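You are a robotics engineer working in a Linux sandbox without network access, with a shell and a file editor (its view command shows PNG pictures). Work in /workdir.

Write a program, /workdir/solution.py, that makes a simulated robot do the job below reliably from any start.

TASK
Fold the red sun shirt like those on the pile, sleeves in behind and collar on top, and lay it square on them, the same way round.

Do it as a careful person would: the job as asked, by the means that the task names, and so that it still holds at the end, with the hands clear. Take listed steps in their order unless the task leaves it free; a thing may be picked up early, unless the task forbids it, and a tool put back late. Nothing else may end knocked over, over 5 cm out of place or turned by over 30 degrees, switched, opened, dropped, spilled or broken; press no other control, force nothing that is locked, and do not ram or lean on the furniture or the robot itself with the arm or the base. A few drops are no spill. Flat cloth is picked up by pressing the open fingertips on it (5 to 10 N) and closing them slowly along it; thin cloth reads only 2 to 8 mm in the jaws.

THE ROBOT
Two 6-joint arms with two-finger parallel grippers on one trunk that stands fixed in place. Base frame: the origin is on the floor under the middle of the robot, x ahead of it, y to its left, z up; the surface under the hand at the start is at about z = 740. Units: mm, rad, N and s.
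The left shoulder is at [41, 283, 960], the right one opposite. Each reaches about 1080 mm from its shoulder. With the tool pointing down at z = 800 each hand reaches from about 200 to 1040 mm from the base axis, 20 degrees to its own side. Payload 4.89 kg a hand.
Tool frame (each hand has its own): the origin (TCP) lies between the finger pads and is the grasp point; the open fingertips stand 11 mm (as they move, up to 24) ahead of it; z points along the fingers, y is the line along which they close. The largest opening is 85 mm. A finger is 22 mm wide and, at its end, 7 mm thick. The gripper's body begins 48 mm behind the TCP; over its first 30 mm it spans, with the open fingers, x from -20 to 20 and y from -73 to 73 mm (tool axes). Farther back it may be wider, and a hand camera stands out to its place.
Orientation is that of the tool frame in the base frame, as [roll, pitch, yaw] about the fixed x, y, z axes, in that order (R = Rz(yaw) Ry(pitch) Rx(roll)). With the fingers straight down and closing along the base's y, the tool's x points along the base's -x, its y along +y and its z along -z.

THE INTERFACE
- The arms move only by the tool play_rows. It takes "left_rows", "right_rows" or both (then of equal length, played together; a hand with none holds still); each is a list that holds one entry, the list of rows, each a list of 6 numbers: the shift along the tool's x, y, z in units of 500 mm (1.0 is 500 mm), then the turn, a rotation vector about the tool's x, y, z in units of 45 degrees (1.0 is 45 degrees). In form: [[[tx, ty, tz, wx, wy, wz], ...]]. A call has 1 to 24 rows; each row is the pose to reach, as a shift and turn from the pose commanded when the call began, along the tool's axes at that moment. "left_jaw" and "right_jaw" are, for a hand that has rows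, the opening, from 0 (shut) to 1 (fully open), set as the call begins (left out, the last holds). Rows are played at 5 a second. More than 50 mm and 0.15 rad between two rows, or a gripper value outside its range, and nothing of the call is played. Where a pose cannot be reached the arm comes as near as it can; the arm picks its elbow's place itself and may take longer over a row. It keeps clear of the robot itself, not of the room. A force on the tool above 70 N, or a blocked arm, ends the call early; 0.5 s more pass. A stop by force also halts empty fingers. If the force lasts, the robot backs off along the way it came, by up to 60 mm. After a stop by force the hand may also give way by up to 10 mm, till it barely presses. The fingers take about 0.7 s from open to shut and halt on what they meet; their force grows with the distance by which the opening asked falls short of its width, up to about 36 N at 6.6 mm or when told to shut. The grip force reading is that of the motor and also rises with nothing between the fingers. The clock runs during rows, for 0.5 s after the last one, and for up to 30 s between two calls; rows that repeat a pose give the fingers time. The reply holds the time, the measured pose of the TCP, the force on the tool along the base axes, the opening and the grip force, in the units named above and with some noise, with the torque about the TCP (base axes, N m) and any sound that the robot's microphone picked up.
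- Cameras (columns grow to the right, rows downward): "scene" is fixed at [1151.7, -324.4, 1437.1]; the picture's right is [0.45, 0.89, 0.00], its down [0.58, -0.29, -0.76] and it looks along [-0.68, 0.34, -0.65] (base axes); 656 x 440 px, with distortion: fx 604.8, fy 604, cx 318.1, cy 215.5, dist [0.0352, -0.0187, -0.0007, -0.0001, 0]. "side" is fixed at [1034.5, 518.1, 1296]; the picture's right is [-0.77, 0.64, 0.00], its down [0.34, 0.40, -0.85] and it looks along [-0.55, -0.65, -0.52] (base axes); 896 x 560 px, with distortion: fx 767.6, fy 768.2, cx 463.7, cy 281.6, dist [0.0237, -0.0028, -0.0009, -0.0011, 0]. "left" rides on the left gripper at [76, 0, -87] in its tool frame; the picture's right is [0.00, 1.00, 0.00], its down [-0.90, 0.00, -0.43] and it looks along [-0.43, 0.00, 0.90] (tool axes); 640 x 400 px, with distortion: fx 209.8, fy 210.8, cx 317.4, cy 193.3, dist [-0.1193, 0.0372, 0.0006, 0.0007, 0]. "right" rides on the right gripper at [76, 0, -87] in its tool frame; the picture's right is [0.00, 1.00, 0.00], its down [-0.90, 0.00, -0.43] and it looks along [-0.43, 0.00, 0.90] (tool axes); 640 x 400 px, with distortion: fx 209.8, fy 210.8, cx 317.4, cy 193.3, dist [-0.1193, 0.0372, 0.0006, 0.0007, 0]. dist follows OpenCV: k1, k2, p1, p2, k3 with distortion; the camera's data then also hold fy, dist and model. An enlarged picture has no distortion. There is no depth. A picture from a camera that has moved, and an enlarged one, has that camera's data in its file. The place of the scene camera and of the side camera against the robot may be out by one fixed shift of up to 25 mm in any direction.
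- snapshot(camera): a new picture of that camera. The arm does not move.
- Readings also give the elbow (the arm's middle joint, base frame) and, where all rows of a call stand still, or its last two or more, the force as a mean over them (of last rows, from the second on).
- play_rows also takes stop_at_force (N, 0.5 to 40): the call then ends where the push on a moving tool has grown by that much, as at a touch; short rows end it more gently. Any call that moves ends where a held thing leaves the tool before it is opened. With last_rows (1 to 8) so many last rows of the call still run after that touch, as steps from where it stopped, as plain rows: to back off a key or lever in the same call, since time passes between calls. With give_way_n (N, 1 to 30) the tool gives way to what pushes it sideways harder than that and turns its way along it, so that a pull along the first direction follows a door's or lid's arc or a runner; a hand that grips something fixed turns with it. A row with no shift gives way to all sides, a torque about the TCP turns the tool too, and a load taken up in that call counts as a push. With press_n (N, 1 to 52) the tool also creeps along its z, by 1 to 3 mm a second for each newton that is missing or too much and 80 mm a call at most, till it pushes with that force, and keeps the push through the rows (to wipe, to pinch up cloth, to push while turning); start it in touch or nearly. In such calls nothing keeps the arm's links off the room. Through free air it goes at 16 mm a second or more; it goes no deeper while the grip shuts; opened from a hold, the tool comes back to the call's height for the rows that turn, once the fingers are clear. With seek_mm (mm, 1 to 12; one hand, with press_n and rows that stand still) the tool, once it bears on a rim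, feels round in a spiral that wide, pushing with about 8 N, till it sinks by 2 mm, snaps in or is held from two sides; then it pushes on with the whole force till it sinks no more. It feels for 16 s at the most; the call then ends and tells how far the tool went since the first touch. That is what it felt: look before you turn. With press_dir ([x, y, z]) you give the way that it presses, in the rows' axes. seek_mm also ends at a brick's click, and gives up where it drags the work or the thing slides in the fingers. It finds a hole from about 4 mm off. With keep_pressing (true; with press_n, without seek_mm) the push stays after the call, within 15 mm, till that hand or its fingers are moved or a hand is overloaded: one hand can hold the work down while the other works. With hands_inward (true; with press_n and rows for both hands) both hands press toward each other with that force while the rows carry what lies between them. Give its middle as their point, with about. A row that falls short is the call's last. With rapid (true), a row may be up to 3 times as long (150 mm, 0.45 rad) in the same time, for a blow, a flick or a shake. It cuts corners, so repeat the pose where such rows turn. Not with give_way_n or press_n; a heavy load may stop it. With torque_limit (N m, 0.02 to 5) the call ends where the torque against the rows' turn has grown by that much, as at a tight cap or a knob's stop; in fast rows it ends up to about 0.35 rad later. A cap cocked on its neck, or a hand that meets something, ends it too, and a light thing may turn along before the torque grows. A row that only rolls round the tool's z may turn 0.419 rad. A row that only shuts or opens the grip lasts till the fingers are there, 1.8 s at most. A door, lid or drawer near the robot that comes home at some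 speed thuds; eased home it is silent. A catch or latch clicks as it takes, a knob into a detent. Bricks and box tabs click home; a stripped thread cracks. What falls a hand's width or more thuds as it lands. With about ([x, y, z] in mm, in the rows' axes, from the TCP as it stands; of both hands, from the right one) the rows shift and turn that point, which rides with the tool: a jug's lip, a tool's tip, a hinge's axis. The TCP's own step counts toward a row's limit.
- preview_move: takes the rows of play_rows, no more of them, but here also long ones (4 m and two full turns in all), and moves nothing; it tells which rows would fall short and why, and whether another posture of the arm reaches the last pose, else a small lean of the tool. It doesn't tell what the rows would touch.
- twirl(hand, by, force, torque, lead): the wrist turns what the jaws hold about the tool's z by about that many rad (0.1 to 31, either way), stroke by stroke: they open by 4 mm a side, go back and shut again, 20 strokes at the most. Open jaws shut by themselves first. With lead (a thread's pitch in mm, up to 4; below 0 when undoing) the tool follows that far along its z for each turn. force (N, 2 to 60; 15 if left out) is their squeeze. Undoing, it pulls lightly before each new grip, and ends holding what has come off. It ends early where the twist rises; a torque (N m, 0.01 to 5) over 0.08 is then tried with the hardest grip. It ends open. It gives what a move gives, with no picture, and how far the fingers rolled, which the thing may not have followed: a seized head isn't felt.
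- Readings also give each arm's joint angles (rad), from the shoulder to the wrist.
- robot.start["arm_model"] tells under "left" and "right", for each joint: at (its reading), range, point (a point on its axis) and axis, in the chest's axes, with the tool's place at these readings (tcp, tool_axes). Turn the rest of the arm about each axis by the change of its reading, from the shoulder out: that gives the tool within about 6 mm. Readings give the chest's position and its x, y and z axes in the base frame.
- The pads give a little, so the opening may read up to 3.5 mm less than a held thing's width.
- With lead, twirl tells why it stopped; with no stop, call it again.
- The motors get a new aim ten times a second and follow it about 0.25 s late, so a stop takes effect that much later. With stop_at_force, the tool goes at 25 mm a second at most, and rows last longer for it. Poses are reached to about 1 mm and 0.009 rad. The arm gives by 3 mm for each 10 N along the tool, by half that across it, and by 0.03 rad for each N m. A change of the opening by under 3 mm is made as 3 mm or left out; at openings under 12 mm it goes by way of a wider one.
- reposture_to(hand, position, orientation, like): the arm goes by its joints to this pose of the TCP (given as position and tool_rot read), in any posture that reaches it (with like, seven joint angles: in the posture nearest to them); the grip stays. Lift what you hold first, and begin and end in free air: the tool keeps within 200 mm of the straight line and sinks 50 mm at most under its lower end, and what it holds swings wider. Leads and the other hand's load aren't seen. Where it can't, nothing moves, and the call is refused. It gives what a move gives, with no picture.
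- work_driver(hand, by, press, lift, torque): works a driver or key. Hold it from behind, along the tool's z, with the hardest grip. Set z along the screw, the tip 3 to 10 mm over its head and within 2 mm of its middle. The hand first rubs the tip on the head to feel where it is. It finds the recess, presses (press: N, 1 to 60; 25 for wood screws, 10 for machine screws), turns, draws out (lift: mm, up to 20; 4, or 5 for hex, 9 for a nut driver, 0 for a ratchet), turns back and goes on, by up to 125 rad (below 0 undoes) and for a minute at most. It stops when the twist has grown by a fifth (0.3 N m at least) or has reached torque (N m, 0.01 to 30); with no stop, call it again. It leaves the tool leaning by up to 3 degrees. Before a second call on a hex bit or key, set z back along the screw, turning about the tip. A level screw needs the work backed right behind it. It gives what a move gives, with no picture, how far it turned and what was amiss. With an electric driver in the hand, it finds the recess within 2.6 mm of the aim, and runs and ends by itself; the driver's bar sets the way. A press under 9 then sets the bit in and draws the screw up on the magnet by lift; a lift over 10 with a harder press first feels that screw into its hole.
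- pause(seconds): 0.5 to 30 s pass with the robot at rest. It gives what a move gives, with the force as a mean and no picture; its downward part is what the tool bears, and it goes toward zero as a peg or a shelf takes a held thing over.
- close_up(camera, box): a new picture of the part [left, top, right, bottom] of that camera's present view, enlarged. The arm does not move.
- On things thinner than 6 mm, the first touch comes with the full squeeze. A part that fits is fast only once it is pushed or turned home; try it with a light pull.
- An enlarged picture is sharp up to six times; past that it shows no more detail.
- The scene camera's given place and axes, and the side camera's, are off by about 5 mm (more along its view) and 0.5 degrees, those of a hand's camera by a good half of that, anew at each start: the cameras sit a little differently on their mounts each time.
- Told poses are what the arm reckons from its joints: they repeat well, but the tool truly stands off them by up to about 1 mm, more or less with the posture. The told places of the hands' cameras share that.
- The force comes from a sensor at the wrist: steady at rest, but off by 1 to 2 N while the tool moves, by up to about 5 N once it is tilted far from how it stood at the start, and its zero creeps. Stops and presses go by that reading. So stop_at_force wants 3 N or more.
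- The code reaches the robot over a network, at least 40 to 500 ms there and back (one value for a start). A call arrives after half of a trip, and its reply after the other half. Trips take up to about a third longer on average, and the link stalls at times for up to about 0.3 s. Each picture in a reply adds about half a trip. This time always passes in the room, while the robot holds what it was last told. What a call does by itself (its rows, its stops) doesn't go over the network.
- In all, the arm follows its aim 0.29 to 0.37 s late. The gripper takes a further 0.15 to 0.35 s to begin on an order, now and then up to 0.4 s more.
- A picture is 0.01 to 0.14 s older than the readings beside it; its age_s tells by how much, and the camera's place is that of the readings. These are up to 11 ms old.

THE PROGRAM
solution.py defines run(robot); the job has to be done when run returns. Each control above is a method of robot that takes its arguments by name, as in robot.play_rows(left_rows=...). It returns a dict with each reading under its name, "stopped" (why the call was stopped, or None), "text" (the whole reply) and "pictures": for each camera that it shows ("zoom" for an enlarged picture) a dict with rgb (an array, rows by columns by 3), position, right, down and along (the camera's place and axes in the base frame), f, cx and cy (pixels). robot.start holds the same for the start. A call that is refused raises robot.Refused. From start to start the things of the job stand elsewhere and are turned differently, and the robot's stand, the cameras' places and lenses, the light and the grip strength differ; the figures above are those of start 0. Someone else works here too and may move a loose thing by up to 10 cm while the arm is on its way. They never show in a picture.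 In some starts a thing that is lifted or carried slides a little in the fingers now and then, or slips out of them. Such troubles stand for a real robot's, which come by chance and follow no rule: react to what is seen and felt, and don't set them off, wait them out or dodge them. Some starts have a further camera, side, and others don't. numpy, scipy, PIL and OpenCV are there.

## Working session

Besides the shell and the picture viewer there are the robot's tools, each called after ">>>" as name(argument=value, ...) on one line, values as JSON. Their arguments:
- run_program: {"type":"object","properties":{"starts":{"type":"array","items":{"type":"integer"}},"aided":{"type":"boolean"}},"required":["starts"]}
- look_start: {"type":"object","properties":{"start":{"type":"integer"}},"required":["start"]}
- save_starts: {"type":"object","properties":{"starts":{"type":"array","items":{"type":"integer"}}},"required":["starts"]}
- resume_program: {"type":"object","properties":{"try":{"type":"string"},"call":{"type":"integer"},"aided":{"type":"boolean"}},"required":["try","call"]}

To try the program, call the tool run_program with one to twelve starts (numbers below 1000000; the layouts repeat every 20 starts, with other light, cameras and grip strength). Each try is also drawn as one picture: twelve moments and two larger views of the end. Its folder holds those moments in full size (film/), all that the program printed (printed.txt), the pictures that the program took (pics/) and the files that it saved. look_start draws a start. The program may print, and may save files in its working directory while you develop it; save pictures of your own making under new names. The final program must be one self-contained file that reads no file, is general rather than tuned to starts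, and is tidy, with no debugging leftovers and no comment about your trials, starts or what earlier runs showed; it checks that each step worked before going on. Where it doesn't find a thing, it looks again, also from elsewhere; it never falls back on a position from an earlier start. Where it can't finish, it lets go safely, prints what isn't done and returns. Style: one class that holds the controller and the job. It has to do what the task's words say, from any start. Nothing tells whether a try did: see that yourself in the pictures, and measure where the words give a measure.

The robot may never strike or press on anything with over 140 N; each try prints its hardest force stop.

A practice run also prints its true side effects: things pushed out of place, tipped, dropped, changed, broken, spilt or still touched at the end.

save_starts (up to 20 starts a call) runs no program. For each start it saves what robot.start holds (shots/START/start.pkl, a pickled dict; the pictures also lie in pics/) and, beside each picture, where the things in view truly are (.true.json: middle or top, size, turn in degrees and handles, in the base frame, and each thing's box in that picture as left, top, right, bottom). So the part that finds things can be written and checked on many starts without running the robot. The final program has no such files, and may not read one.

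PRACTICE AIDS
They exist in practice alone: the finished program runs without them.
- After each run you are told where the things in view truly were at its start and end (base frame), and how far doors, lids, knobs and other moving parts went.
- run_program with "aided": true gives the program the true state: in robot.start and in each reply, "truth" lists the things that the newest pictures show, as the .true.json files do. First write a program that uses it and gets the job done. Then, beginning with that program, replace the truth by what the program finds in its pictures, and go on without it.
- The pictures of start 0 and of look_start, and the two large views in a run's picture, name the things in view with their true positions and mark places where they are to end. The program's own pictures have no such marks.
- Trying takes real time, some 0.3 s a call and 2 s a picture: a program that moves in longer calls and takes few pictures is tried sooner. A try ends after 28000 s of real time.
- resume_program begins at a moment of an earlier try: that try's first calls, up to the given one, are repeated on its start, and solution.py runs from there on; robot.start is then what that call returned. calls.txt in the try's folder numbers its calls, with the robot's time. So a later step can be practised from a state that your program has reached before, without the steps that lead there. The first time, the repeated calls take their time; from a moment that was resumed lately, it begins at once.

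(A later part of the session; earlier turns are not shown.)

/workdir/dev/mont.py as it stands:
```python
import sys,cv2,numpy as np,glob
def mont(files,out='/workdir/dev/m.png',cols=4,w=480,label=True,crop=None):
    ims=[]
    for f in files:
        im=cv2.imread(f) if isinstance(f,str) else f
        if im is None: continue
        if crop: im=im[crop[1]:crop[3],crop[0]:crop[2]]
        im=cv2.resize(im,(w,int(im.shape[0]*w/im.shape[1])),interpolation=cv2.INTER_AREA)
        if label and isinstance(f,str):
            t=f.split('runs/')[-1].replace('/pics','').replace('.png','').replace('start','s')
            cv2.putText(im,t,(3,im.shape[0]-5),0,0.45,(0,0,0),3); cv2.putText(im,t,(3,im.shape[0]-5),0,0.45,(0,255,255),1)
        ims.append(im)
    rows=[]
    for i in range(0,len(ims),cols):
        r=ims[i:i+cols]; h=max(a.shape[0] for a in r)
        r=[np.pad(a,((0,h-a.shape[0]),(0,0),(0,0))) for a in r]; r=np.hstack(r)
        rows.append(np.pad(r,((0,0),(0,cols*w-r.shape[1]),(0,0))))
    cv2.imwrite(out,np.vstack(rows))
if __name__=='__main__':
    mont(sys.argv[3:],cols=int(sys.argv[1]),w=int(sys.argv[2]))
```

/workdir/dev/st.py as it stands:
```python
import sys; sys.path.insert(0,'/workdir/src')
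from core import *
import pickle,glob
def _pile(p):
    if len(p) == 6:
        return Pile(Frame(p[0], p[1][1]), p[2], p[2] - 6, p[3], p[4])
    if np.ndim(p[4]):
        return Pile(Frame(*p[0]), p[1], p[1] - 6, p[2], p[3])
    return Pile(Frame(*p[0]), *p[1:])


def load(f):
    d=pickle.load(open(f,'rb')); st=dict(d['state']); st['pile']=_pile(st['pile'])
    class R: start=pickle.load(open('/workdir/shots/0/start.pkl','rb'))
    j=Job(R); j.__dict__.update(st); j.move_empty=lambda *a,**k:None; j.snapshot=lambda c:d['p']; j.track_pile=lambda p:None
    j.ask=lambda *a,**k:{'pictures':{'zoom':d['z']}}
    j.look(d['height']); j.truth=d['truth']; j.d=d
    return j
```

```bash
cd /workdir/runs; for k in 18 19 13 7 5 10; do echo "=== $k"; grep -E "^LOOK.*flat|^made|^crease|TROUBLE|^packet|^offset|^overhang|cuff_in True|Error|lay_by_hem \[|Not done|clear_pile" 035_start$k/log.txt | cut -c1-170; done
```

```text
=== 18
LOOK 1 call 13 t 13.1 None / flat -3.71 [801, 139] 65 sleeves [('0.06', [796, 129]), ('0.04', [731, 35])] 
LOOK 2 call 24 t 37.1 strip /letters flat -5.00 [751, 474] 85 sleeves [('0.20', [767, 61]), ('0.02', [807, 461])] 
LOOK 3 call 39 t 76.6 pair sun/letters flat -1.21 [747, 305] 83 sleeves [('0.46', [940, 3]), ('0.07', [672, -122])] hem 0.06 -55
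TROUBLE the cloth slipped from the fingers
LOOK 4 call 55 t 113.2 strip sun/ flat -4.92 [766, 486] 83 sleeves [('0.04', [793, 104]), ('0.02', [806, 468])] 
LOOK 5 call 70 t 149.4 pair sun/letters flat -1.19 [768, 306] 70 sleeves [('0.42', [918, 19]), ('0.01', [700, 313])] hem 0.03 26
LOOK 6 call 85 t 188.4 pair sun/ flat -3.00 [992, 356] 67 sleeves [('0.04', [688, 307]), ('0.01', [1013, 389])] hem 0.00 0
LOOK 7 call 96 t 219.6 strip / flat -4.39 [761, 470] 87 sleeves [('0.07', [717, 93]), ('0.04', [886, 108])] 
LOOK 8 call 111 t 252.5 pair / flat -3.12 [726, 279] 79 sleeves [('0.17', [881, 215]), ('0.06', [709, 316])] hem 0.12 43
LOOK 9 call 122 t 279.8 strip / flat -4.63 [819, 397] 74 sleeves [('0.40', [845, 10]), ('0.00', [854, 426])] 
LOOK 10 call 137 t 315.0 pair /letters flat -0.42 [743, 263] 107 sleeves [('0.20', [684, 307]), ('0.06', [955, 244])] hem 1.00 2
  > lay_by_hem [2.3, True]
LOOK 11 call 152 t 356.0 hem sun/letters flat 0.03 [873, 336] 88 sleeves [('0.34', [1082, 219]), ('0.06', [993, -74])] hem 0.97 -94
  > lay_by_hem [-93.9, True]
TROUBLE a move ended early (it fell short)
Not done: the shirt does not lie neatly folded on the pile, because a move ended early (it fell short).
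TROUBLE a move ended early (it fell short)
=== 19
LOOK 1 call 13 t 12.8 None / flat -2.47 [815, 79] 98 sleeves [('0.08', [788, 125]), ('0.04', [903, -50])] 
LOOK 2 call 24 t 36.6 strip sun/letters flat -5.00 [785, 479] 71 sleeves [('0.09', [831, 502]), ('0.03', [792, 108])] 
LOOK 3 call 39 t 73.8 pair sun/ flat -5.00 [617, 413] 70 sleeves [('0.12', [705, -54]), ('0.11', [917, 296])] hem 0.97 -2
  > lay_by_hem [-2.5, False]
LOOK 4 call 55 t 115.7 hem / flat 0.75 [883, 361] 84 sleeves [('0.88', [647, 287]), ('0.69', [1099, 232])] hem 0.99 -97
crease left -110.0 [17, 16, 17, 16, 17, 16, 17, 16, 15]
crease right -370.0 [6, 7, 8, 8, 7, -84, 173, 177, 182]
crease left -110.0 [2, 1, 2, 1, 0, 1, 1, 1, 1]
crease right -370.0 [-7, -7, -6, -5, -6, -72, 160, 162, 166]
made 1 [89, 90, 91, 91, 92, 93, 91, 91, 92, 92, 92, 92, 92, 92, 93, 93, 93, 92]
crease left -113.0 [13, 12, 13, 13, 14, 14, 14, 11, 9]
crease right -370.0 [4, 4, 4, 4, -63, -70, -26, -24, -19]
crease left -112.0 [-10, -12, -14, -14, -14, -14, -15, -16, -18]
crease right -370.0 [12, 10, 10, -50, -54, -61, -15, -12, -10]
made -1 [91, 91, 92, 90, 89, 89, 88, 87, 88, 88, 87, 88, 87, 87, 86, 86, 85, 84]
packet 222 190 -9 0.88
packet 223 193 -10 0.86
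offset [ 7. -5.] -4.9
overhang [ 4. 10.] [ 14.  -1.  17. -14.]
overhang [ 5. 10.] [ 14.  -6.  18. -15.]
=== 13
LOOK 1 call 13 t 17.7 None / flat -3.74 [802, 134] 65 sleeves [('0.06', [793, 123]), ('0.02', [730, 24])] 
LOOK 2 call 24 t 43.2 strip /letters flat -4.52 [872, 490] 91 sleeves [('0.05', [798, 56]), ('0.01', [848, 476])] 
LOOK 3 call 39 t 78.4 pair sun/letters flat -1.73 [743, 467] 98 sleeves [('0.71', [933, 96]), ('0.06', [692, 456])] hem 0.01 17
LOOK 4 call 54 t 118.8 pair / flat -0.91 [737, 445] 102 sleeves [('0.05', [933, 65]), ('0.04', [928, 342])] hem 0.99 1
  > lay_by_hem [1.1, np.False_]
LOOK 5 call 74 t 170.7 hem / flat 0.86 [885, 360] 86 sleeves [('0.63', [663, 278]), ('0.05', [998, -48])] hem 0.98 -94
crease left -110.0 [25, 25, 26, 25, 25, 25, 24, 24, 24]
crease right -370.0 [-3, -1, -2, -1, 1, 3, 0, -52, -51]
crease left -110.0 [3, 1, 2, 2, 1, -1, -2, -3, -3]
crease right -370.0 [-3, -1, -1, -1, 0, 1, -2, 181, 184]
made 1 [81, 81, 82, 85, 84, 83, 82, 84, 83, 83, 84, 84, 84, 83, 83, 83, 81, 79]
crease left -113.0 [59, 57, 54, 49, 44, 39, 37, 34, 33]
crease right -370.0 [12, 13, 13, 14, 10, -61, -84, -25, -22]
crease left -113.0 [20, 20, 21, 20, 18, 18, 14, 10, 7]
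crease right -370.0 [-1, 0, 1, 0, -9, -80, -84, -44, -42]
made -1 [98, 99, 98, 96, 95, 94, 95, 96, 96, 96, 95, 94, 93, 92, 92, 91, 89, 88]
packet 221 187 -2 0.91
packet 221 187 -2 0.91
offset [ 16. -21.] -0.1
TROUBLE it does not lie square on the pile
  > clear_pile []
LOOK 10 call 171 t 362.3 strip sun/letters flat -2.84 [812, 241] 108 sleeves [('0.06', [776, 73]), ('0.03', [842, 263])] 
LOOK 11 call 182 t 388.1 strip sun/letters flat -4.53 [796, 458] 73 sleeves [('0.02', [823, 78]), ('0.02', [812, 471])] 
LOOK 12 call 205 t 440.3 pair / flat -3.23 [741, 419] 68 sleeves [('0.13', [886, 129]), ('0.06', [827, 326])] hem 0.51 -53
  > lay_by_hem [-52.6, np.False_]
LOOK 13 call 221 t 482.2 hem / flat -0.17 [891, 315] 82 sleeves [('0.06', [707, -31]), ('0.05', [964, -54])] hem 0.90 -94
  > lay_by_hem [-94.3, np.False_]
LOOK 14 call 237 t 525.3 hem / flat 0.02 [879, 325] 80 sleeves [('0.07', [683, -21]), ('0.06', [958, -48])] hem 0.98 -98
  > lay_by_hem [-98.1, np.False_]
LOOK 15 call 253 t 569.0 hem / flat 0.01 [868, 326] 85 sleeves [('0.07', [981, -33]), ('0.04', [705, -26])] hem 0.98 -93
LOOK 16 call 267 t 606.0 pair / flat -0.35 [768, 247] 104 sleeves [('0.07', [951, -47]), ('0.05', [683, 286])] hem 0.74 -9
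  > lay_by_hem [-9.4, np.False_]
LOOK 17 call 283 t 655.3 hem / flat 0.41 [879, 331] 85 sleeves [('0.08', [726, 301]), ('0.07', [1015, 289])] hem 0.98 -95
  > lay_by_hem [-94.9, np.False_]
LOOK 18 call 303 t 706.4 hem / flat 0.35 [880, 324] 86 sleeves [('0.09', [999, -55]), ('0.08', [1015, 279])] hem 1.00 -96
  > lay_by_hem [-96.3, np.False_]
LOOK 19 call 319 t 750.7 hem / flat 0.32 [867, 337] 85 sleeves [('0.07', [1006, 276]), ('0.07', [980, -53])] hem 0.98 -96
LOOK 20 call 334 t 787.5 pair / flat -0.02 [812, 287] 94 sleeves [('0.07', [999, 256]), ('0.05', [972, -30])] hem 0.97 -7
  > lay_by_hem [-7.1, np.False_]
LOOK 21 call 350 t 829.8 hem / flat 0.46 [888, 346] 84 sleeves [('0.13', [1028, 290]), ('0.07', [702, -14])] hem 1.00 -95
  > lay_by_hem [-94.8, np.False_]
LOOK 22 call 366 t 877.6 hem / flat 0.39 [868, 341] 88 sleeves [('0.15', [1029, 280]), ('0.08', [712, -29])] hem 0.95 -95
  > lay_by_hem [-95.2, np.False_]
LOOK 23 call 382 t 924.6 hem / flat 0.54 [875, 336] 86 sleeves [('0.07', [994, -51]), ('0.06', [711, -29])] hem 0.96 -94
LOOK 24 call 397 t 963.8 pair / flat -0.29 [763, 412] 101 sleeves [('0.04', [702, 381]), ('0.03', [690, -16])] hem 0.92 -5
  > lay_by_hem [-5.2, np.False_]
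LOOK 25 call 417 t 1014.5 hem / flat 0.63 [879, 367] 88 sleeves [('0.53', [650, 286]), ('0.10', [1087, 265])] hem 0.70 -94
  > lay_by_hem [-94.0, np.False_]
LOOK 26 call 433 t 1060.2 hem / flat 0.76 [879, 369] 85 sleeves [('0.24', [1089, 257]), ('0.06', [985, -57])] hem 0.97 -95
crease left -110.0 [-53, -54, 14, 16, 15, 14, 14, 12, 11]
crease right -370.0 [20, 19, 21, 20, 21, 19, 180, 184, 187]
crease left -110.0 [-82, 0, 0, 0, -1, -1, -2, -3, -4]
crease right -370.0 [-8, -8, -7, -7, -7, -6, -6, -7, -85]
made 1 [81, 83, 84, 86, 87, 87, 89, 89, 89, 88, 88, 86, 85, 85, 83, 84, 84, 85]
crease left -110.0 [30, 30, 32, 33, 33, 33, 32, 29, 29]
crease right -370.0 [5, 5, 6, 6, 6, 1, -67, -27, -26]
crease left -110.0 [-2, -3, -4, -6, -4, -6, -7, -7, -9]
crease right -370.0 [-5, -5, -6, -5, -5, -10, -78, -37, -36]
made -1 [102, 100, 99, 99, 96, 94, 92, 92, 92, 92, 92, 91, 91, 89, 88, 86, 84, 84]
packet 227 195 -13 0.87
packet 227 195 -13 0.87
offset [ 15. -12.] -6.3
overhang [28. 12.] [ 3.  8. 10. -4.]
TROUBLE cloth sticks out over the pile
Not done: the shirt does not lie neatly folded on the pile, because cloth sticks out over the pile.
TROUBLE cloth sticks out over the pile
=== 7
LOOK 1 call 13 t 13.4 None / flat -3.73 [798, 137] 65 sleeves [('0.05', [790, 127]), ('0.02', [728, 30])] 
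LOOK 2 call 28 t 50.2 strip sun/letters flat -5.00 [772, 482] 73 sleeves [('0.05', [808, 478]), ('0.04', [699, 134])] 
LOOK 3 call 43 t 88.8 pair sun/ flat -1.38 [705, 315] 108 sleeves [('0.10', [925, 221]), ('0.08', [915, -61])] hem 0.98 -2
  > lay_by_hem [-1.7, False]
LOOK 4 call 59 t 132.3 hem / flat 0.85 [886, 343] 85 sleeves [('0.83', [656, 269]), ('0.09', [990, -73])] hem 1.00 -95
crease left -110.0 [16, 18, 16, 17, 18, 18, 18, 17, 18]
crease right -370.0 [0, 2, 2, 4, 170, 176, 179, 183, 186]
crease left -110.0 [-1, -2, -2, 0, -1, 0, -1, -1, 0]
crease right -370.0 [-18, -18, -17, -15, 151, 154, 159, 163, 166]
made 1 [94, 93, 94, 94, 95, 94, 95, 94, 95, 94, 93, 92, 91, 90, 91, 92, 91, 89]
crease left -110.0 [-12, 15, 17, 17, 17, 17, 15, 15, 13]
crease right -370.0 [5, 7, 7, 8, 8, 10, 5, -61, -85]
crease left -110.0 [-42, -10, -9, -10, -10, -12, -13, -15, -15]
crease right -370.0 [-7, -7, -7, -5, -5, -5, -71, -74, -83]
made -1 [100, 100, 100, 98, 97, 95, 94, 94, 93, 92, 90, 89, 87, 86, 84, 83, 83, 81]
packet 218 200 7 0.89
packet 218 201 7 0.88
offset [11. -9.] -0.8
overhang [ 6. 15.] [3. 3. 4. 3.]
TROUBLE cloth sticks out over the pile
  > clear_pile []
LOOK 9 call 176 t 351.2 strip sun/letters flat -2.94 [832, 171] 73 sleeves [('0.08', [860, 214]), ('0.05', [894, 103])] 
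LOOK 10 call 187 t 374.9 strip / flat -4.39 [788, 434] 73 sleeves [('0.16', [758, 68]), ('0.02', [820, 461])] 
LOOK 11 call 202 t 408.5 pair / flat -3.00 [718, 323] 74 sleeves [('0.13', [674, -113]), ('0.10', [810, 254])] hem 0.25 21
LOOK 12 call 213 t 432.9 strip sun/letters flat -4.49 [876, 470] 92 sleeves [('0.09', [757, 42]), ('0.04', [890, 80])] 
LOOK 13 call 228 t 465.9 pair sun/letters flat -3.56 [709, 279] 76 sleeves [('0.08', [693, -133]), ('0.05', [868, 148])] hem 0.38 48
LOOK 14 call 239 t 491.6 strip sun/letters flat -4.82 [783, 472] 83 sleeves [('0.08', [806, 59]), ('0.02', [818, 451])] 
LOOK 15 call 254 t 525.8 pair sun/letters flat -2.47 [736, 260] 67 sleeves [('0.07', [682, 308]), ('0.05', [679, -129])] hem 0.30 46
LOOK 16 call 265 t 553.0 strip /letters flat -5.00 [858, 457] 102 sleeves [('0.21', [853, 85]), ('0.02', [737, 121])] 
LOOK 17 call 280 t 588.5 pair sun/letters flat -1.60 [770, 294] 70 sleeves [('0.11', [916, 182]), ('0.09', [681, 306])] hem 0.50 61
TROUBLE the cloth slipped from the fingers
Not done: the shirt does not lie neatly folded on the pile, because the cloth slipped from the fingers.
TROUBLE the cloth slipped from the fingers
=== 5
LOOK 1 call 13 t 14.6 None / flat -3.76 [800, 141] 65 sleeves [('0.06', [791, 131]), ('0.03', [729, 34])] 
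LOOK 2 call 24 t 38.9 strip /letters flat -3.06 [778, 439] 114 sleeves [('0.06', [799, 65]), ('0.05', [696, 221])] 
LOOK 3 call 39 t 74.2 pair sun/letters flat -2.16 [692, 361] 109 sleeves [('0.72', [930, 37]), ('0.53', [663, 403])] hem 0.04 -63
LOOK 4 call 54 t 108.9 pair / flat -0.71 [747, 296] 104 sleeves [('0.17', [686, -84]), ('0.11', [686, 345])] hem 0.98 -2
  > lay_by_hem [-2.0, np.False_]
LOOK 5 call 70 t 151.2 hem / flat 0.69 [864, 338] 88 sleeves [('0.79', [651, 262]), ('0.05', [978, -62])] hem 0.99 -95
  > lay_by_hem [-95.5, np.False_]
LOOK 6 call 86 t 195.6 hem / flat 0.63 [863, 330] 86 sleeves [('0.05', [703, -61]), ('0.05', [976, -67])] hem 1.00 -93
  > lay_by_hem [-93.2, np.False_]
LOOK 7 call 102 t 236.8 hem / flat 0.78 [861, 331] 88 sleeves [('0.08', [705, -58]), ('0.05', [985, -76])] hem 0.92 -93
crease left -110.0 [-45, -43, -43, -47, -93, 12, 13, 9, 7]
crease right -370.0 [-8, -8, -6, -6, -5, -19, 174, 183, 186]
crease left -110.0 [-34, -34, -36, -93, -93, 12, 16, 12, 9]
crease right -370.0 [-3, -3, -3, -2, -2, -44, 177, 192, 196]
made 1 [95, 94, 94, 93, 92, 91, 91, 92, 90, 90, 88, 88, 87, 87, 83, 80, 80, 78]
crease left -110.0 [-92, -92, -78, -8, 10, 11, 10, 10, 9]
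crease right -370.0 [8, 9, 7, -58, -84, -23, -19, -15, -13]
crease left -110.0 [-60, -92, -93, -27, -7, -7, -8, -8, -10]
crease right -370.0 [13, 12, 10, -49, -75, -14, -9, -6, -2]
made -1 [96, 97, 97, 97, 96, 95, 95, 96, 97, 98, 97, 97, 98, 97, 96, 95, 95, 94]
packet 217 202 6 0.88
packet 218 203 7 0.88
offset [ -3. -19.] 1.8
overhang [-6. 22.] [ 14. -13.  13.  -7.]
TROUBLE cloth sticks out over the pile
  > clear_pile []
LOOK 13 call 228 t 466.1 strip sun/letters flat -2.93 [805, 194] 107 sleeves [('0.14', [752, 49]), ('0.07', [902, 187])] 
LOOK 14 call 239 t 494.1 strip sun/ flat -4.59 [788, 438] 71 sleeves [('0.12', [751, 77]), ('0.04', [828, 471])] 
LOOK 15 call 254 t 537.8 pair / flat -2.31 [738, 367] 85 sleeves [('0.40', [821, 332]), ('0.13', [679, 361])] hem 0.34 -54
LOOK 16 call 265 t 562.7 strip / flat -4.99 [778, 431] 83 sleeves [('0.08', [863, 16]), ('0.00', [823, 455])] 
LOOK 17 call 280 t 601.6 pair / flat -2.91 [742, 378] 66 sleeves [('0.70', [899, 43]), ('0.02', [681, 396])] hem 0.05 16
LOOK 18 call 295 t 645.6 pair / flat -0.87 [732, 368] 106 sleeves [('0.17', [691, -85]), ('0.09', [924, 287])] hem 0.99 8
  > lay_by_hem [8.1, np.False_]
LOOK 19 call 311 t 687.8 hem / flat 0.95 [884, 345] 85 sleeves [('0.82', [654, 266]), ('0.07', [986, -68])] hem 0.84 -97
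crease left -110.0 [9, 11, 11, 10, 8, 9, 8, 8, 7]
crease right -370.0 [10, 9, 8, 9, 174, 177, 181, 184, 188]
crease left -110.0 [-3, -3, -1, 0, -1, 1, 2, 1, 0]
crease right -370.0 [-8, -9, -8, -6, -6, 156, 160, 165, 167]
made 1 [94, 94, 96, 95, 94, 94, 92, 92, 92, 92, 92, 91, 91, 91, 91, 91, 89, 89]
crease left -110.0 [-34, -39, -93, -82, -76, 16, 17, 19, 17]
crease right -370.0 [10, 9, 9, 7, -1, -66, -27, -23, -19]
crease left -110.0 [-25, -30, -93, -71, -66, 16, 19, 19, 18]
crease right -370.0 [10, 11, 10, 9, 2, -63, -26, -22, -16]
made -1 [99, 102, 102, 103, 101, 100, 102, 102, 102, 103, 101, 102, 100, 99, 98, 95, 94, 92]
packet 228 204 10 0.87
packet 228 204 10 0.87
offset [ 19. -19.] -1.3
overhang [-6. 24.] [ 6.  5.  8. -3.]
TROUBLE cloth sticks out over the pile
Not done: the shirt does not lie neatly folded on the pile, because cloth sticks out over the pile.
TROUBLE cloth sticks out over the pile
=== 10
LOOK 1 call 13 t 15.7 None / flat -3.80 [795, 137] 65 sleeves [('0.05', [791, 126]), ('0.05', [725, 33])] 
LOOK 2 call 24 t 42.0 strip sun/letters flat -5.00 [847, 484] 100 sleeves [('0.07', [839, 92]), ('0.01', [811, 457])] 
LOOK 3 call 39 t 78.2 pair sun/ flat -4.68 [723, 390] 101 sleeves [('0.33', [862, 142]), ('0.04', [688, -84])] hem 0.97 -32
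  > lay_by_hem [-31.7, False]
LOOK 4 call 55 t 124.1 hem / flat 0.72 [877, 326] 83 sleeves [('0.05', [698, -61]), ('0.04', [975, -82])] hem 1.00 -94
  > lay_by_hem [-94.4, np.False_]
LOOK 5 call 71 t 167.7 hem / flat 0.44 [860, 306] 86 sleeves [('0.08', [695, -58]), ('0.03', [681, 267])] hem 0.69 -93
  > lay_by_hem [-93.1, np.False_]
LOOK 6 call 87 t 210.5 hem / flat 0.68 [837, 323] 91 sleeves [('0.09', [700, -48]), ('0.04', [684, 266])] hem 0.87 -94
LOOK 7 call 102 t 249.0 pair / flat 0.00 [745, 354] 95 sleeves [('0.47', [697, -85]), ('0.17', [686, 352])] hem 1.00 0
  > lay_by_hem [0.3, np.False_]
LOOK 8 call 118 t 293.3 hem / flat 0.96 [875, 343] 86 sleeves [('0.07', [707, -49]), ('0.05', [987, -67])] hem 0.99 -94
crease left -110.0 [-56, -57, 14, 17, 17, 18, 18, 18, 18]
crease right -370.0 [8, 8, 8, 10, 10, -15, 178, 184, 187]
crease left -110.0 [1, 3, 3, 3, 2, 3, 1, 2, 0]
crease right -370.0 [-12, -12, -10, -10, -8, -15, -64, 163, 168]
made 1 [95, 96, 97, 97, 98, 99, 98, 99, 98, 99, 98, 97, 96, 95, 95, 92, 92, 89]
crease left -110.0 [-29, -32, -93, -74, -5, 9, 9, 9, 9]
crease right -370.0 [0, 1, 3, 3, 4, -63, -69, -30, -27]
crease left -110.0 [-20, -23, -93, -65, 4, 10, 10, 10, 10]
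crease right -370.0 [0, 1, 3, 3, 4, -63, -69, -29, -27]
made -1 [93, 94, 93, 92, 92, 91, 90, 91, 92, 91, 89, 89, 88, 87, 87, 86, 84, 83]
packet 220 200 -2 0.88
packet 220 200 -2 0.88
offset [10.  2.] -6.1
overhang [19. 10.] [ 3.  6.  6. -2.]
TROUBLE cloth sticks out over the pile
  > clear_pile []
LOOK 13 call 234 t 521.6 strip sun/letters flat -4.11 [875, 203] 86 sleeves [('0.13', [765, 45]), ('0.05', [870, 190])] 
LOOK 14 call 245 t 547.3 strip sun/ flat -4.80 [785, 458] 74 sleeves [('0.25', [825, 62]), ('0.04', [806, 454])] 
LOOK 15 call 260 t 584.4 pair / flat -3.50 [714, 370] 67 sleeves [('0.06', [658, 373]), ('0.05', [667, -46])] hem 0.22 -55
LOOK 16 call 271 t 610.7 strip / flat -5.00 [771, 421] 70 sleeves [('0.17', [728, 50]), ('0.00', [795, 431])] 
LOOK 17 call 286 t 648.5 pair sun/ flat -5.00 [638, 408] 67 sleeves [('0.70', [909, 301]), ('0.63', [660, -64])] hem 0.08 52
LOOK 18 call 301 t 687.7 pair / flat -0.62 [741, 394] 103 sleeves [('0.07', [684, 356]), ('0.07', [946, 31])] hem 0.97 3
  > lay_by_hem [2.8, np.False_]
LOOK 19 call 317 t 731.1 hem / flat 0.78 [871, 338] 86 sleeves [('0.41', [1092, 214]), ('0.39', [654, 241])] hem 0.99 -96
crease left -110.0 [13, 12, 12, 13, 13, 13, 13, 14, 14]
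crease right -370.0 [5, 5, 5, 5, 6, 180, 185, 188, 193]
crease left -110.0 [0, -1, -3, -2, -2, -2, -2, -1, -1]
crease right -370.0 [-10, -9, -8, -8, -6, -8, -55, 176, 181]
made 1 [95, 95, 97, 97, 97, 97, 96, 96, 96, 94, 94, 94, 94, 95, 95, 93, 93, 93]
crease left -110.0 [18, 18, 17, 17, 15, 13, 16, 16, 17]
crease right -370.0 [-41, -44, -46, -46, -50, -79, -13, -9, -6]
crease left -110.0 [-12, -12, -11, -11, -12, -12, -9, -11, -13]
crease right -370.0 [-32, -35, -36, -37, -41, -8, -2, 0, 3]
made -1 [99, 98, 98, 96, 95, 93, 91, 91, 90, 91, 91, 92, 92, 92, 92, 87, 88, 86]
packet 229 207 -12 0.86
packet 225 199 -7 0.91
offset [24. -1.] -4.4
TROUBLE it does not lie square on the pile
Not done: the shirt does not lie neatly folded on the pile, because it does not lie square on the pile.
TROUBLE it does not lie square on the pile
```

```bash
cd /workdir; ls runs/035_start{19,13,7,5,10}/s*.png; cat dev/cat.py; cat dev/crop.py
```

```text
runs/035_start10/s01_hang.png
runs/035_start10/s02_over.png
runs/035_start10/s03_hang.png
runs/035_start10/s04_end.png
runs/035_start13/s01_hang.png
runs/035_start13/s02_hang.png
runs/035_start13/s03_over.png
runs/035_start13/s04_end.png
runs/035_start19/s01_hang.png
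runs/035_start19/s02_over.png
runs/035_start19/s03_over.png
runs/035_start19/s04_end.png
runs/035_start5/s01_hang.png
runs/035_start5/s02_over.png
runs/035_start5/s03_hang.png
runs/035_start5/s04_over.png
runs/035_start5/s05_end.png
runs/035_start7/s01_hang.png
runs/035_start7/s02_over.png
runs/035_start7/s03_end.png
import sys,cv2,numpy as np
# cat.py height files... : side by side
H=int(sys.argv[1]); ims=[cv2.imread(f) for f in sys.argv[2:]]
ims=[cv2.resize(i,(int(i.shape[1]*H/i.shape[0]),H),interpolation=cv2.INTER_AREA) for i in ims]
rows=[[]]
for i in ims:
    if sum(j.shape[1] for j in rows[-1])+i.shape[1]>2000 and rows[-1]: rows.append([])
    rows[-1].append(i)
rows=[np.hstack(r) for r in rows]; W=max(r.shape[1] for r in rows)
cv2.imwrite('/workdir/dev/m.png',np.vstack([np.pad(r,((0,2),(0,W-r.shape[1]),(0,0))) for r in rows]))
import sys; sys.path.insert(0,'/workdir/dev')
from st import *
from mont import mont
# crop.py u0 u1 v0 v1 mmpp cols  files...  (frame from fit_flat of the first state named before ':')
u0,u1,v0,v1,s,cols=map(float,sys.argv[1:7]); ims=[]
for a in sys.argv[7:]:
    run,ns=a.split(':'); ns=ns.split(',')
    j=load('/workdir/runs/%s/st%02d.pkl'%(run,int(ns[0].strip('-')))); fr,fl=fit_flat(j.sight)
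    for n in ns:
        if n.endswith('-'): continue
        d=pickle.load(open('/workdir/runs/%s/st%02d.pkl'%(run,int(n)),'rb'))
        uu,vv=np.meshgrid(np.arange(u1,u0,-s),np.arange(v1,v0,-s),indexing='ij'); xy=place(fr,np.stack([uu,vv],-1))
        px=project(d['z'],np.concatenate([xy,np.full(xy.shape[:2]+(1,),740+d['height'])],-1)).astype('f4')
        im=np.ascontiguousarray(cv2.remap(d['z']['rgb'],px[...,0],px[...,1],cv2.INTER_CUBIC)[...,::-1])
        if d['truth']:
            for c in d['truth']['own_corners']:
                u,v=local(fr,np.array(c[:2])); q=(int((v1-v)/s),int((u1-u)/s)); cv2.circle(im,q,4,(255,0,0),1); cv2.putText(im,'%d'%(c[2]-740),(q[0]+5,q[1]),0,.4,(255,255,255),1)
        cv2.putText(im,run+' '+n,(3,14),0,.5,(0,255,255),1); ims.append(im)
mont(ims,cols=int(cols),w=ims[0].shape[1])
```

```bash
cd /workdir/dev; R=../runs/035_start; python3 cat.py 380 ${R}19/s01_hang.png ${R}19/s02_over.png ${R}19/s04_end.png ${R}7/s01_hang.png ${R}7/s02_over.png ${R}5/s01_hang.png ${R}5/s02_over.png ${R}5/s03_hang.png ${R}5/s04_over.png ${R}10/s01_hang.png ${R}10/s02_over.png ${R}13/s02_hang.png ${R}13/s03_over.png ${R}13/s04_end.png ${R}10/s04_end.png
```

```text
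(no output)
```

View /workdir/dev/m.png

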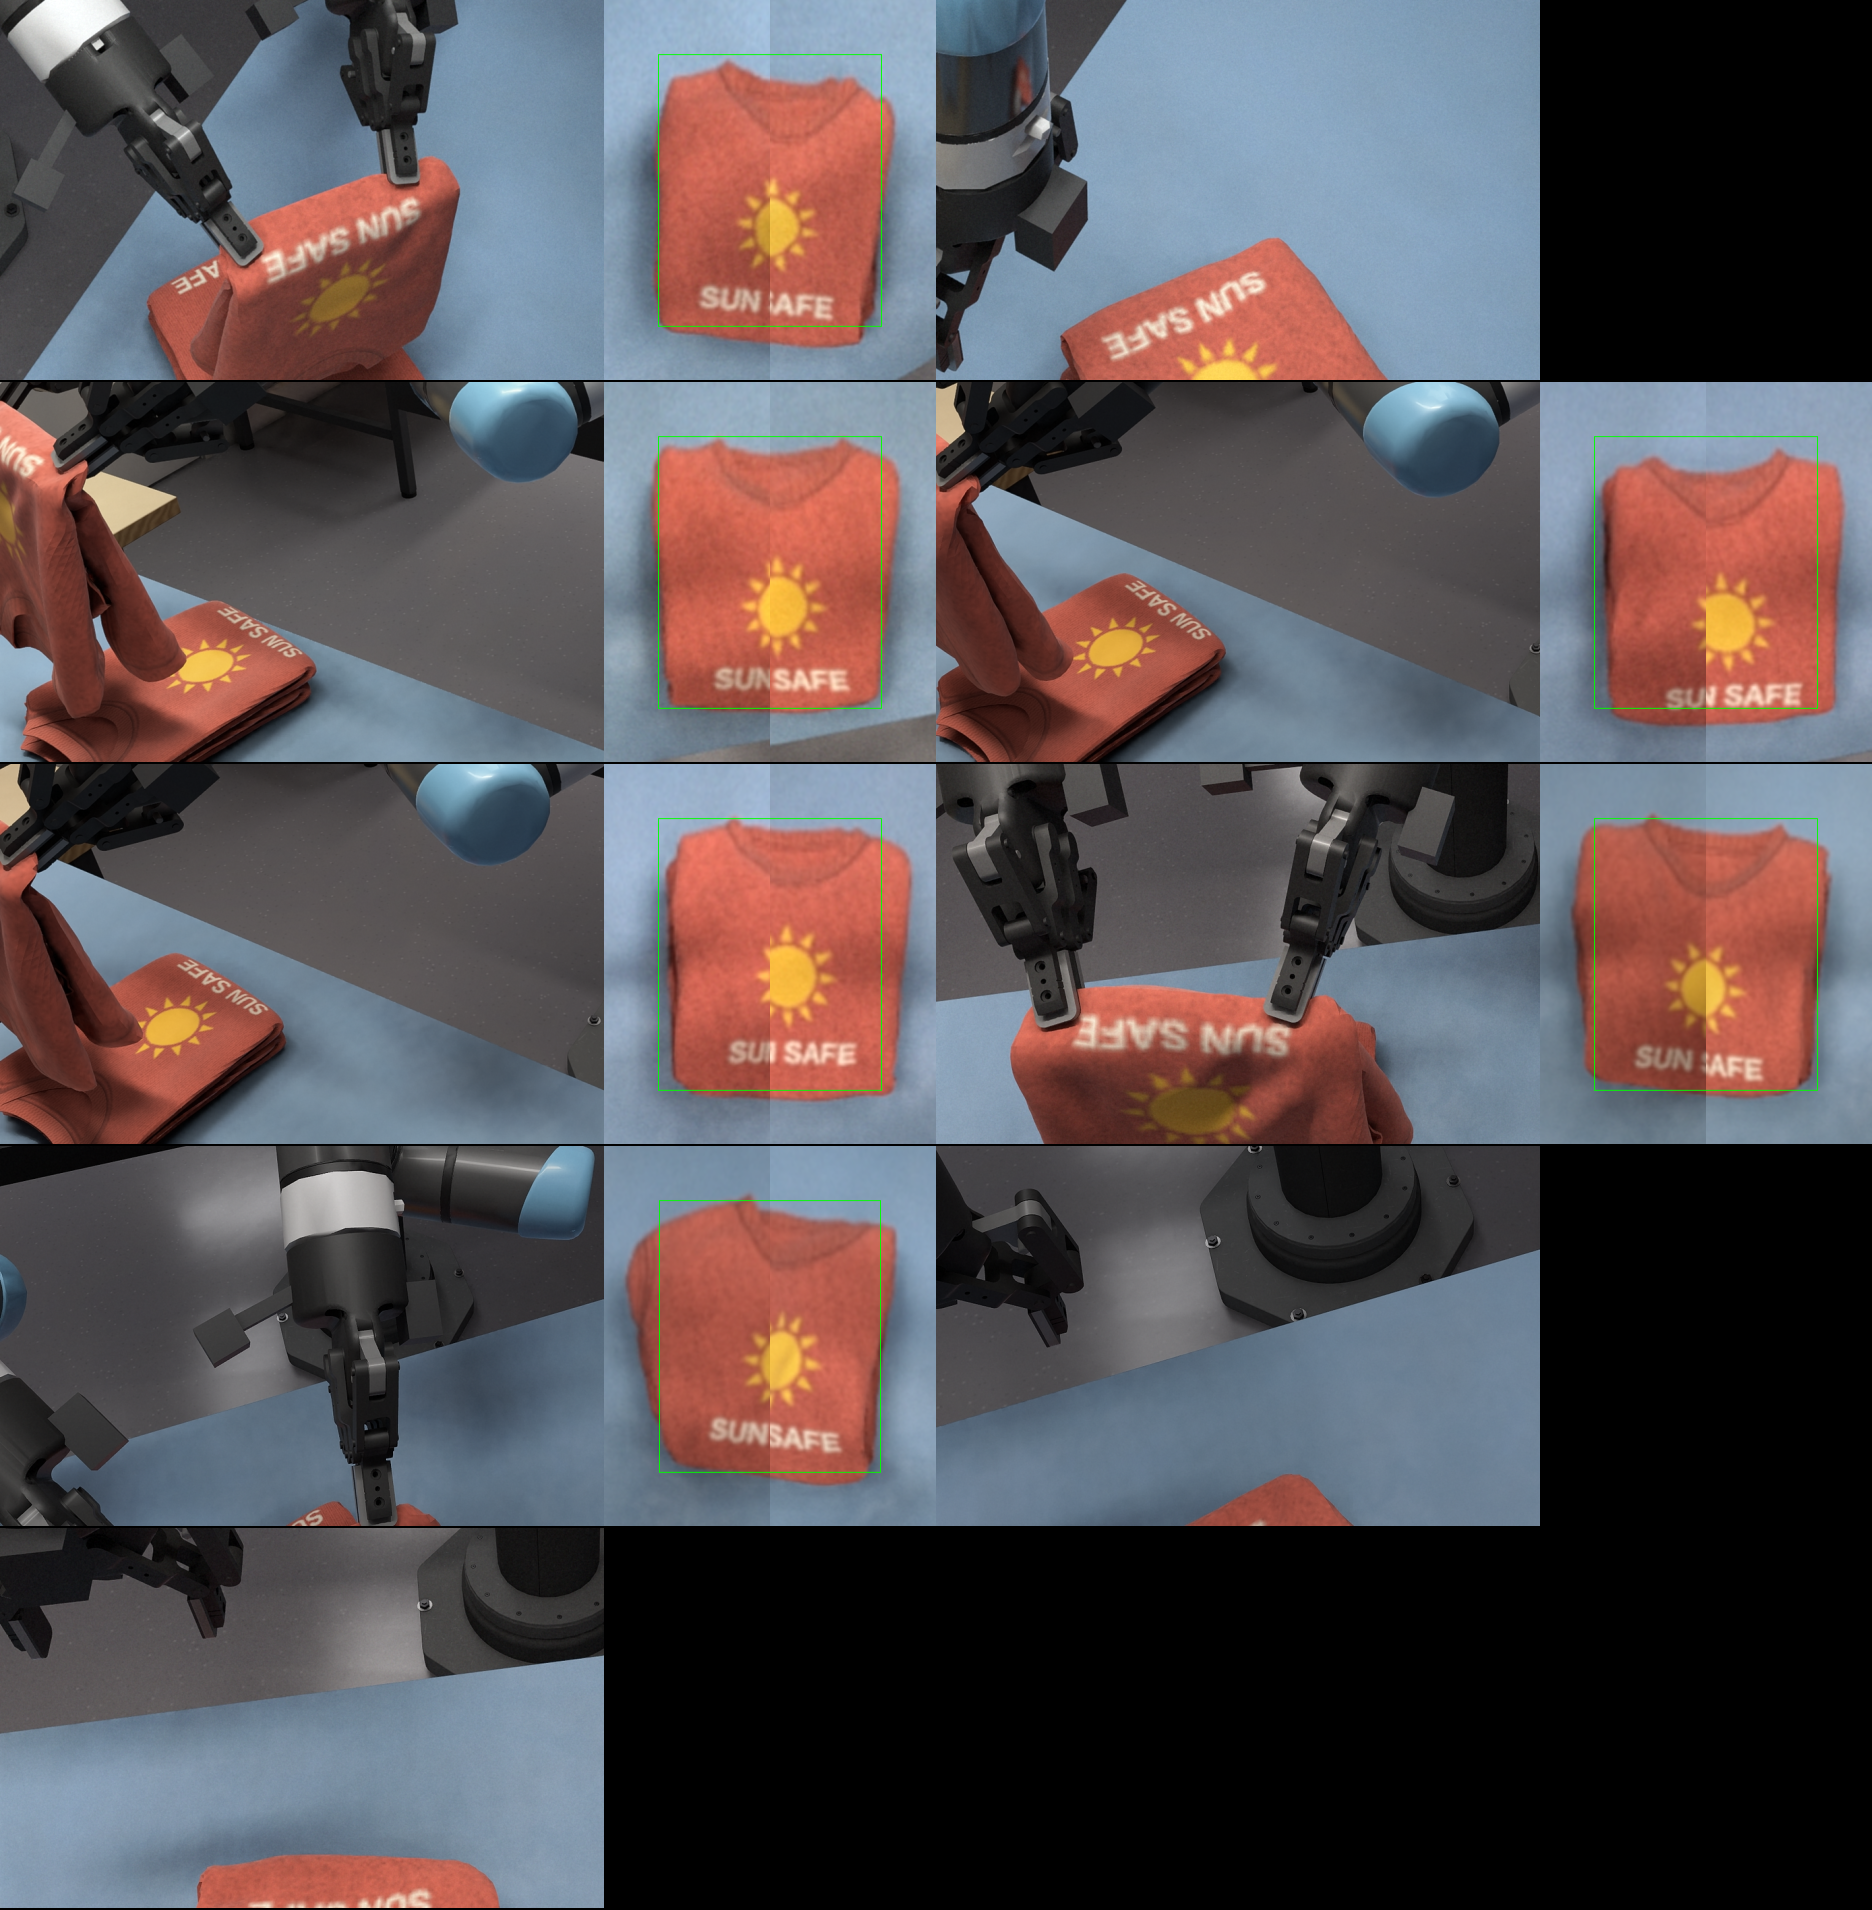

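```bash
cd /workdir/runs; for d in 033_start* 034_start*; do echo "=== $d"; grep -E "^made|^crease|TROUBLE|^packet|^offset|^overhang|cuff_in True|turn_over" $d/log.txt | cut -c1-170; done; cd ..; grep -n "def fold_side" -A22 src_033/c_job.py
```

```text
=== 033_start1
made 1 [103. 103. 102. 102. 101.  99.  99.  99.  97.  96.  96.  94.  92.  90.
made -1 [80. 80. 79. 80. 79. 79. 80. 81. 80. 80. 81. 81. 82. 81. 81. 80. 79. 78.]
=== 033_start16
made 1 [95. 96. 97. 98. 96. 95. 95. 93. 92. 90. 88. 86. 84. 82. 82. 81. 80. 79.]
made -1 [82. 86. 85. 85. 84. 83. 83. 83. 84. 85. 86. 86. 86. 86. 86. 85. 83. 81.]
=== 033_start3
made 1 [100. 102. 102. 102. 103. 101. 102. 102. 100.  99.  99.  98.  98.  97.
made -1 [80. 81. 81. 80. 80. 80. 81. 82. 83. 84. 84. 83. 83. 83. 82. 81. 80. 78.]
=== 033_start8
made 1 [89. 92. 92. 92. 92. 92. 93. 93. 93. 91. 91. 91. 90. 88. 88. 90. 88. 88.]
made -1 [91. 91. 91. 91. 90. 89. 87. 87. 88. 88. 88. 88. 88. 87. 87. 84. 82. 81.]
=== 034_start12
made 1 [80, 81, 82, 84, 83, 85, 83, 82, 82, 82, 82, 80, 76, 76, 77, 79, 80, 79]
made -1 [83, 83, 84, 83, 82, 81, 81, 80, 80, 82, 83, 83, 83, 84, 83, 83, 82, 83]
packet 211 173 2 0.94
overhang [-5. 10.] [ -2. -18.  -1. -19.]
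packet 213 175 5 0.92
offset [ 2. -2.] -2.0
overhang [ 7. 11.] [  9.  -8.  12. -12.]
overhang [ 9. 11.] [  9.  -7.  13. -13.]
=== 034_start13
TROUBLE the robot refused a call (row 1 steps farther than a row can; nothing moved)
TROUBLE the robot refused a call (row 1 steps farther than a row can; nothing moved)
=== 034_start18
made 1 [84, 83, 81, 81, 80, 78, 77, 74, 72, 71, 68, 66, 65, 63, 63, 60, 59, 59]
TROUBLE a side did not fold in straight
TROUBLE a side did not fold in straight
=== 034_start19
made 1 [92, 92, 94, 93, 92, 93, 90, 88, 85, 84, 82, 81, 78, 77, 78, 77, 77, 77]
made -1 [83, 83, 83, 82, 80, 80, 81, 81, 81, 79, 79, 79, 78, 78, 77, 75, 75, 75]
packet 221 179 1 0.9
overhang [-4.  8.] [  1. -20.   0. -19.]
packet 221 178 1 0.9
offset [-1. -8.] -6.3
overhang [36. 12.] [ 11. -11.  16. -17.]
TROUBLE cloth sticks out over the pile
TROUBLE cloth sticks out over the pile
=== 034_start2
made 1 [85, 84, 86, 87, 87, 85, 84, 83, 82, 80, 80, 80, 78, 78, 78, 77, 76, 77]
made -1 [103, 102, 101, 98, 96, 95, 93, 93, 93, 93, 93, 91, 90, 88, 85, 84, 82, 81]
packet 219 191 -4 0.9
overhang [-4.  9.] [ -0. -18.   1. -20.]
packet 219 191 -4 0.9
offset [-13. -10.] 1.8
overhang [11.  9.] [ 18. -19.  19. -21.]
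overhang [12.  6.] [ 17. -26.  19. -24.]
=== 034_start7
made 1 [97, 95, 95, 93, 93, 91, 87, 85, 85, 82, 75, 73, 73, 71, 72, 70, 68, 65]
made -1 [99, 103, 105, 102, 97, 96, 93, 94, 94, 92, 82, 81, 80, 80, 79, 78, 77, 76]
packet 223 205 0 0.88
overhang [-6. 11.] [  0. -18.   1. -20.]
packet 224 205 1 0.88
offset [ 16. -21.] 1.1
TROUBLE it does not lie square on the pile
TROUBLE it does not lie square on the pile
567:    def fold_side(self, frame, side, creases):
568-        """Folds a side in by its sleeve and its hem, with the crease so far from the middle at those two."""
569-        uv = local(frame, np.concatenate([self.usable(hand) for hand in HANDS])) * [1, side]
570-        moves = []
571-        for part, angle, crease, bend in zip((uv[:, 0] > -235, uv[:, 0] <= -235), (70, 120), creases, (34, 10)):
572-            u, v = corner(uv[part], angle)
573-            moves.append(place(frame, [(u, side * v), (u, side * (2 * crease + bend - v))]))
574-        self.fold_over(moves, frame.angle + 90, 0.55, 15)
575-
576-    def turn_cuff_in(self, frame, side):
577-        """Turns in a cuff that has fallen back over the crease, if one shows as a step in the outline."""
578-        levels = np.arange(-35, -160, -4)
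579-        reach = profile(self.sight, frame, side, levels)
580-        first = np.argmax(reach[4:] - reach[:-4])
581-        crease, cuff = reach[first], reach[first + 4:first + 9].max()
582-        if reach[first + 4] - crease < 7:
583-            return False
584-        spot = levels[first] - 24, side * max(crease + 13, cuff - 8)
585-        self.fold_over([place(frame, [spot, (-115, -side * 5)])], frame.angle, 0.6, 22)
586-        return True
587-
588-    def slide_shirt_near(self, frame):
589-        """Slides the shirt by its folded side to the table's near edge, so that its far side is in easy reach."""
--
594:    def fold_sides(self, frame):
595-        """Folds both sides in with their sleeves, the near one first; gives the shirt's frame."""
596-        wanted = self.pile.half_width - np.array([7, 14])
597-        levels = np.arange(-40, -400, -20)
598-        creases, outlines = wanted, [(SHOULDER * MIRROR, 8), (SIDE * MIRROR, 14)]
599-        for side in (1, -1):
600-            self.fold_side(frame, side, creases)
601-            frame = self.refit(self.slide_shirt_near(frame) if side == 1 else frame, outlines)
602-            if self.turn_cuff_in(frame, side):
603-                frame = self.refit(frame, outlines)
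604-            made = profile(self.sight, frame, side, levels)
605-            print('made', side, made.round())
606-            if np.abs(made[:10] - self.pile.half_width).max() > 22 or made.max() > self.pile.half_width + 22:
607-                raise Trouble('a side did not fold in straight')
608-            creases = wanted + 0.6 * (wanted - [np.median(made[:7]), made[-1]]).clip(-12, 12)
609-            outlines = [(np.stack([levels, side * made], -1), 6)]
610-        return frame
611-
612-    def fold_hem(self, frame):
613-        """Folds the hem up to the shoulders; gives the frame of the packet, at the middle of that fold."""
614-        left, right = (profile(self.sight, frame, side, (-50, -80, -110, -360, -380, -400)) for side in (1, -1))
615-        upper, lower = ((left - right) / 2).reshape(2, 3).mean(1)
616-        uv = local(frame, self.usable('right'))
```

```bash
cd /workdir/runs; for k in 19 13 7 5 10; do echo "=== $k"; grep -E "^made|turn_over" 035_start$k/log.txt | grep -v "<" | cut -c1-170; done; ls 035_start5/pics | head -60
```

```text
=== 19
  > turn_over [[[[647, 294], [874, 270]], [[689, -31], [807, -44]]], 174.0, 0.6, 15]
made 1 [89, 90, 91, 91, 92, 93, 91, 91, 92, 92, 92, 92, 92, 92, 93, 93, 93, 92]
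  > turn_over [[[[966, 250], [729, 248]], [[880, -57], [779, -58]]], 180.5, 0.6, 15]
made -1 [91, 91, 92, 90, 89, 89, 88, 87, 88, 88, 87, 88, 87, 87, 86, 86, 85, 84]
  > turn_over [[[[685, -64], [648, 319]], [[805, -56], [767, 336]]], 96.0, 0.6, 25]
=== 13
  > turn_over [[[[655, 279], [877, 265]], [[712, -29], [824, -37]]], 176.4, 0.6, 15]
made 1 [81, 81, 82, 85, 84, 83, 82, 84, 83, 83, 84, 84, 84, 83, 83, 83, 81, 79]
  > turn_over [[[[970, 245], [737, 249]], [[877, -58], [778, -56]]], 179.1, 0.6, 15]
made -1 [98, 99, 98, 96, 95, 94, 95, 96, 96, 96, 95, 94, 93, 92, 92, 91, 89, 88]
  > turn_over [[[[685, -61], [672, 331]], [[805, -56], [792, 334]]], 92.2, 0.6, 25]
  > turn_over [[[[685, 315], [834, 303]], [[700, -30], [806, -39]]], 175.2, 0.6, 15]
made 1 [81, 83, 84, 86, 87, 87, 89, 89, 89, 88, 88, 86, 85, 85, 83, 84, 84, 85]
  > turn_over [[[[963, 277], [747, 276]], [[889, -48], [780, -48]]], 180.2, 0.6, 15]
made -1 [102, 100, 99, 99, 96, 94, 92, 92, 92, 92, 92, 91, 91, 89, 88, 86, 84, 84]
  > turn_over [[[[685, -61], [661, 329]], [[805, -55], [780, 341]]], 94.5, 0.6, 25]
=== 7
  > turn_over [[[[650, 272], [881, 253]], [[704, -56], [816, -65]]], 175.2, 0.6, 15]
made 1 [94, 93, 94, 94, 95, 94, 95, 94, 95, 94, 93, 92, 91, 90, 91, 92, 91, 89]
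  > turn_over [[[[939, 242], [773, 236]], [[898, -64], [792, -67]]], 181.9, 0.6, 15]
made -1 [100, 100, 100, 98, 97, 95, 94, 94, 93, 92, 90, 89, 87, 86, 84, 83, 83, 81]
  > turn_over [[[[694, -85], [669, 307]], [[814, -76], [789, 316]]], 94.5, 0.6, 25]
=== 5
  > turn_over [[[[687, 275], [801, 271]], [[701, -65], [809, -69]]], 178.2, 0.6, 15]
  > turn_over [[[[624, 226], [747, 214]]], 88.1, 0.6, 22]
made 1 [95, 94, 94, 93, 92, 91, 91, 92, 90, 90, 88, 88, 87, 87, 83, 80, 80, 78]
  > turn_over [[[[939, 243], [771, 246]], [[880, -87], [775, -85]]], 179.0, 0.6, 15]
made -1 [96, 97, 97, 97, 96, 95, 95, 96, 97, 98, 97, 97, 98, 97, 96, 95, 95, 94]
  > turn_over [[[[691, -85], [670, 292]], [[811, -86], [789, 303]]], 92.4, 0.6, 25]
  > turn_over [[[[652, 270], [871, 249]], [[704, -44], [804, -53]]], 174.6, 0.6, 15]
made 1 [94, 94, 96, 95, 94, 94, 92, 92, 92, 92, 92, 91, 91, 91, 91, 91, 89, 89]
  > turn_over [[[[938, 263], [774, 264]], [[888, -68], [776, -67]]], 179.7, 0.6, 15]
made -1 [99, 102, 102, 103, 101, 100, 102, 102, 102, 103, 101, 102, 100, 99, 98, 95, 94, 92]
  > turn_over [[[[688, -75], [695, 313]], [[808, -71], [815, 305]]], 89.3, 0.6, 25]
=== 10
  > turn_over [[[[682, 286], [830, 277]], [[703, -58], [811, -65]]], 176.4, 0.6, 15]
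made 1 [95, 96, 97, 97, 98, 99, 98, 99, 98, 99, 98, 97, 96, 95, 95, 92, 92, 89]
  > turn_over [[[[920, 271], [775, 266]], [[890, -63], [784, -67]]], 182.1, 0.6, 15]
made -1 [93, 94, 93, 92, 92, 91, 90, 91, 92, 91, 89, 89, 88, 87, 87, 86, 84, 83]
  > turn_over [[[[689, -73], [678, 316]], [[809, -69], [798, 319]]], 91.9, 0.6, 25]
  > turn_over [[[[649, 244], [853, 231]], [[705, -59], [800, -65]]], 176.4, 0.6, 15]
made 1 [95, 95, 97, 97, 97, 97, 96, 96, 96, 94, 94, 94, 94, 95, 95, 93, 93, 93]
  > turn_over [[[[971, 228], [732, 227]], [[869, -84], [794, -84]]], 180.2, 0.6, 15]
made -1 [99, 98, 98, 96, 95, 93, 91, 91, 90, 91, 91, 92, 92, 92, 92, 87, 88, 86]
  > turn_over [[[[685, -82], [654, 290]], [[806, -83], [772, 313]]], 95.1, 0.6, 25]
000_left.json
000_left.png
000_right.json
000_right.png
000_scene.json
000_scene.png
000_side.json
000_side.png
002_left.json
002_left.png
003_right.json
003_right.png
005_right.json
005_right.png
008_right.json
008_right.png
014_left.json
014_left.png
015_zoom.json
015_zoom.png
029_left.json
029_left.png
030_zoom.json
030_zoom.png
049_left.json
049_left.png
050_zoom.json
050_zoom.png
069_left.json
069_left.png
070_zoom.json
070_zoom.png
090_left.json
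090_left.png
091_zoom.json
091_zoom.png
109_left.json
109_left.png
110_zoom.json
110_zoom.png
128_left.json
128_left.png
129_zoom.json
129_zoom.png
138_left.json
138_left.png
139_right.json
139_right.png
142_left.json
142_left.png
143_right.json
143_right.png
154_left.json
154_left.png
155_zoom.json
155_zoom.png
165_left.json
165_left.png
166_zoom.json
166_zoom.png
```

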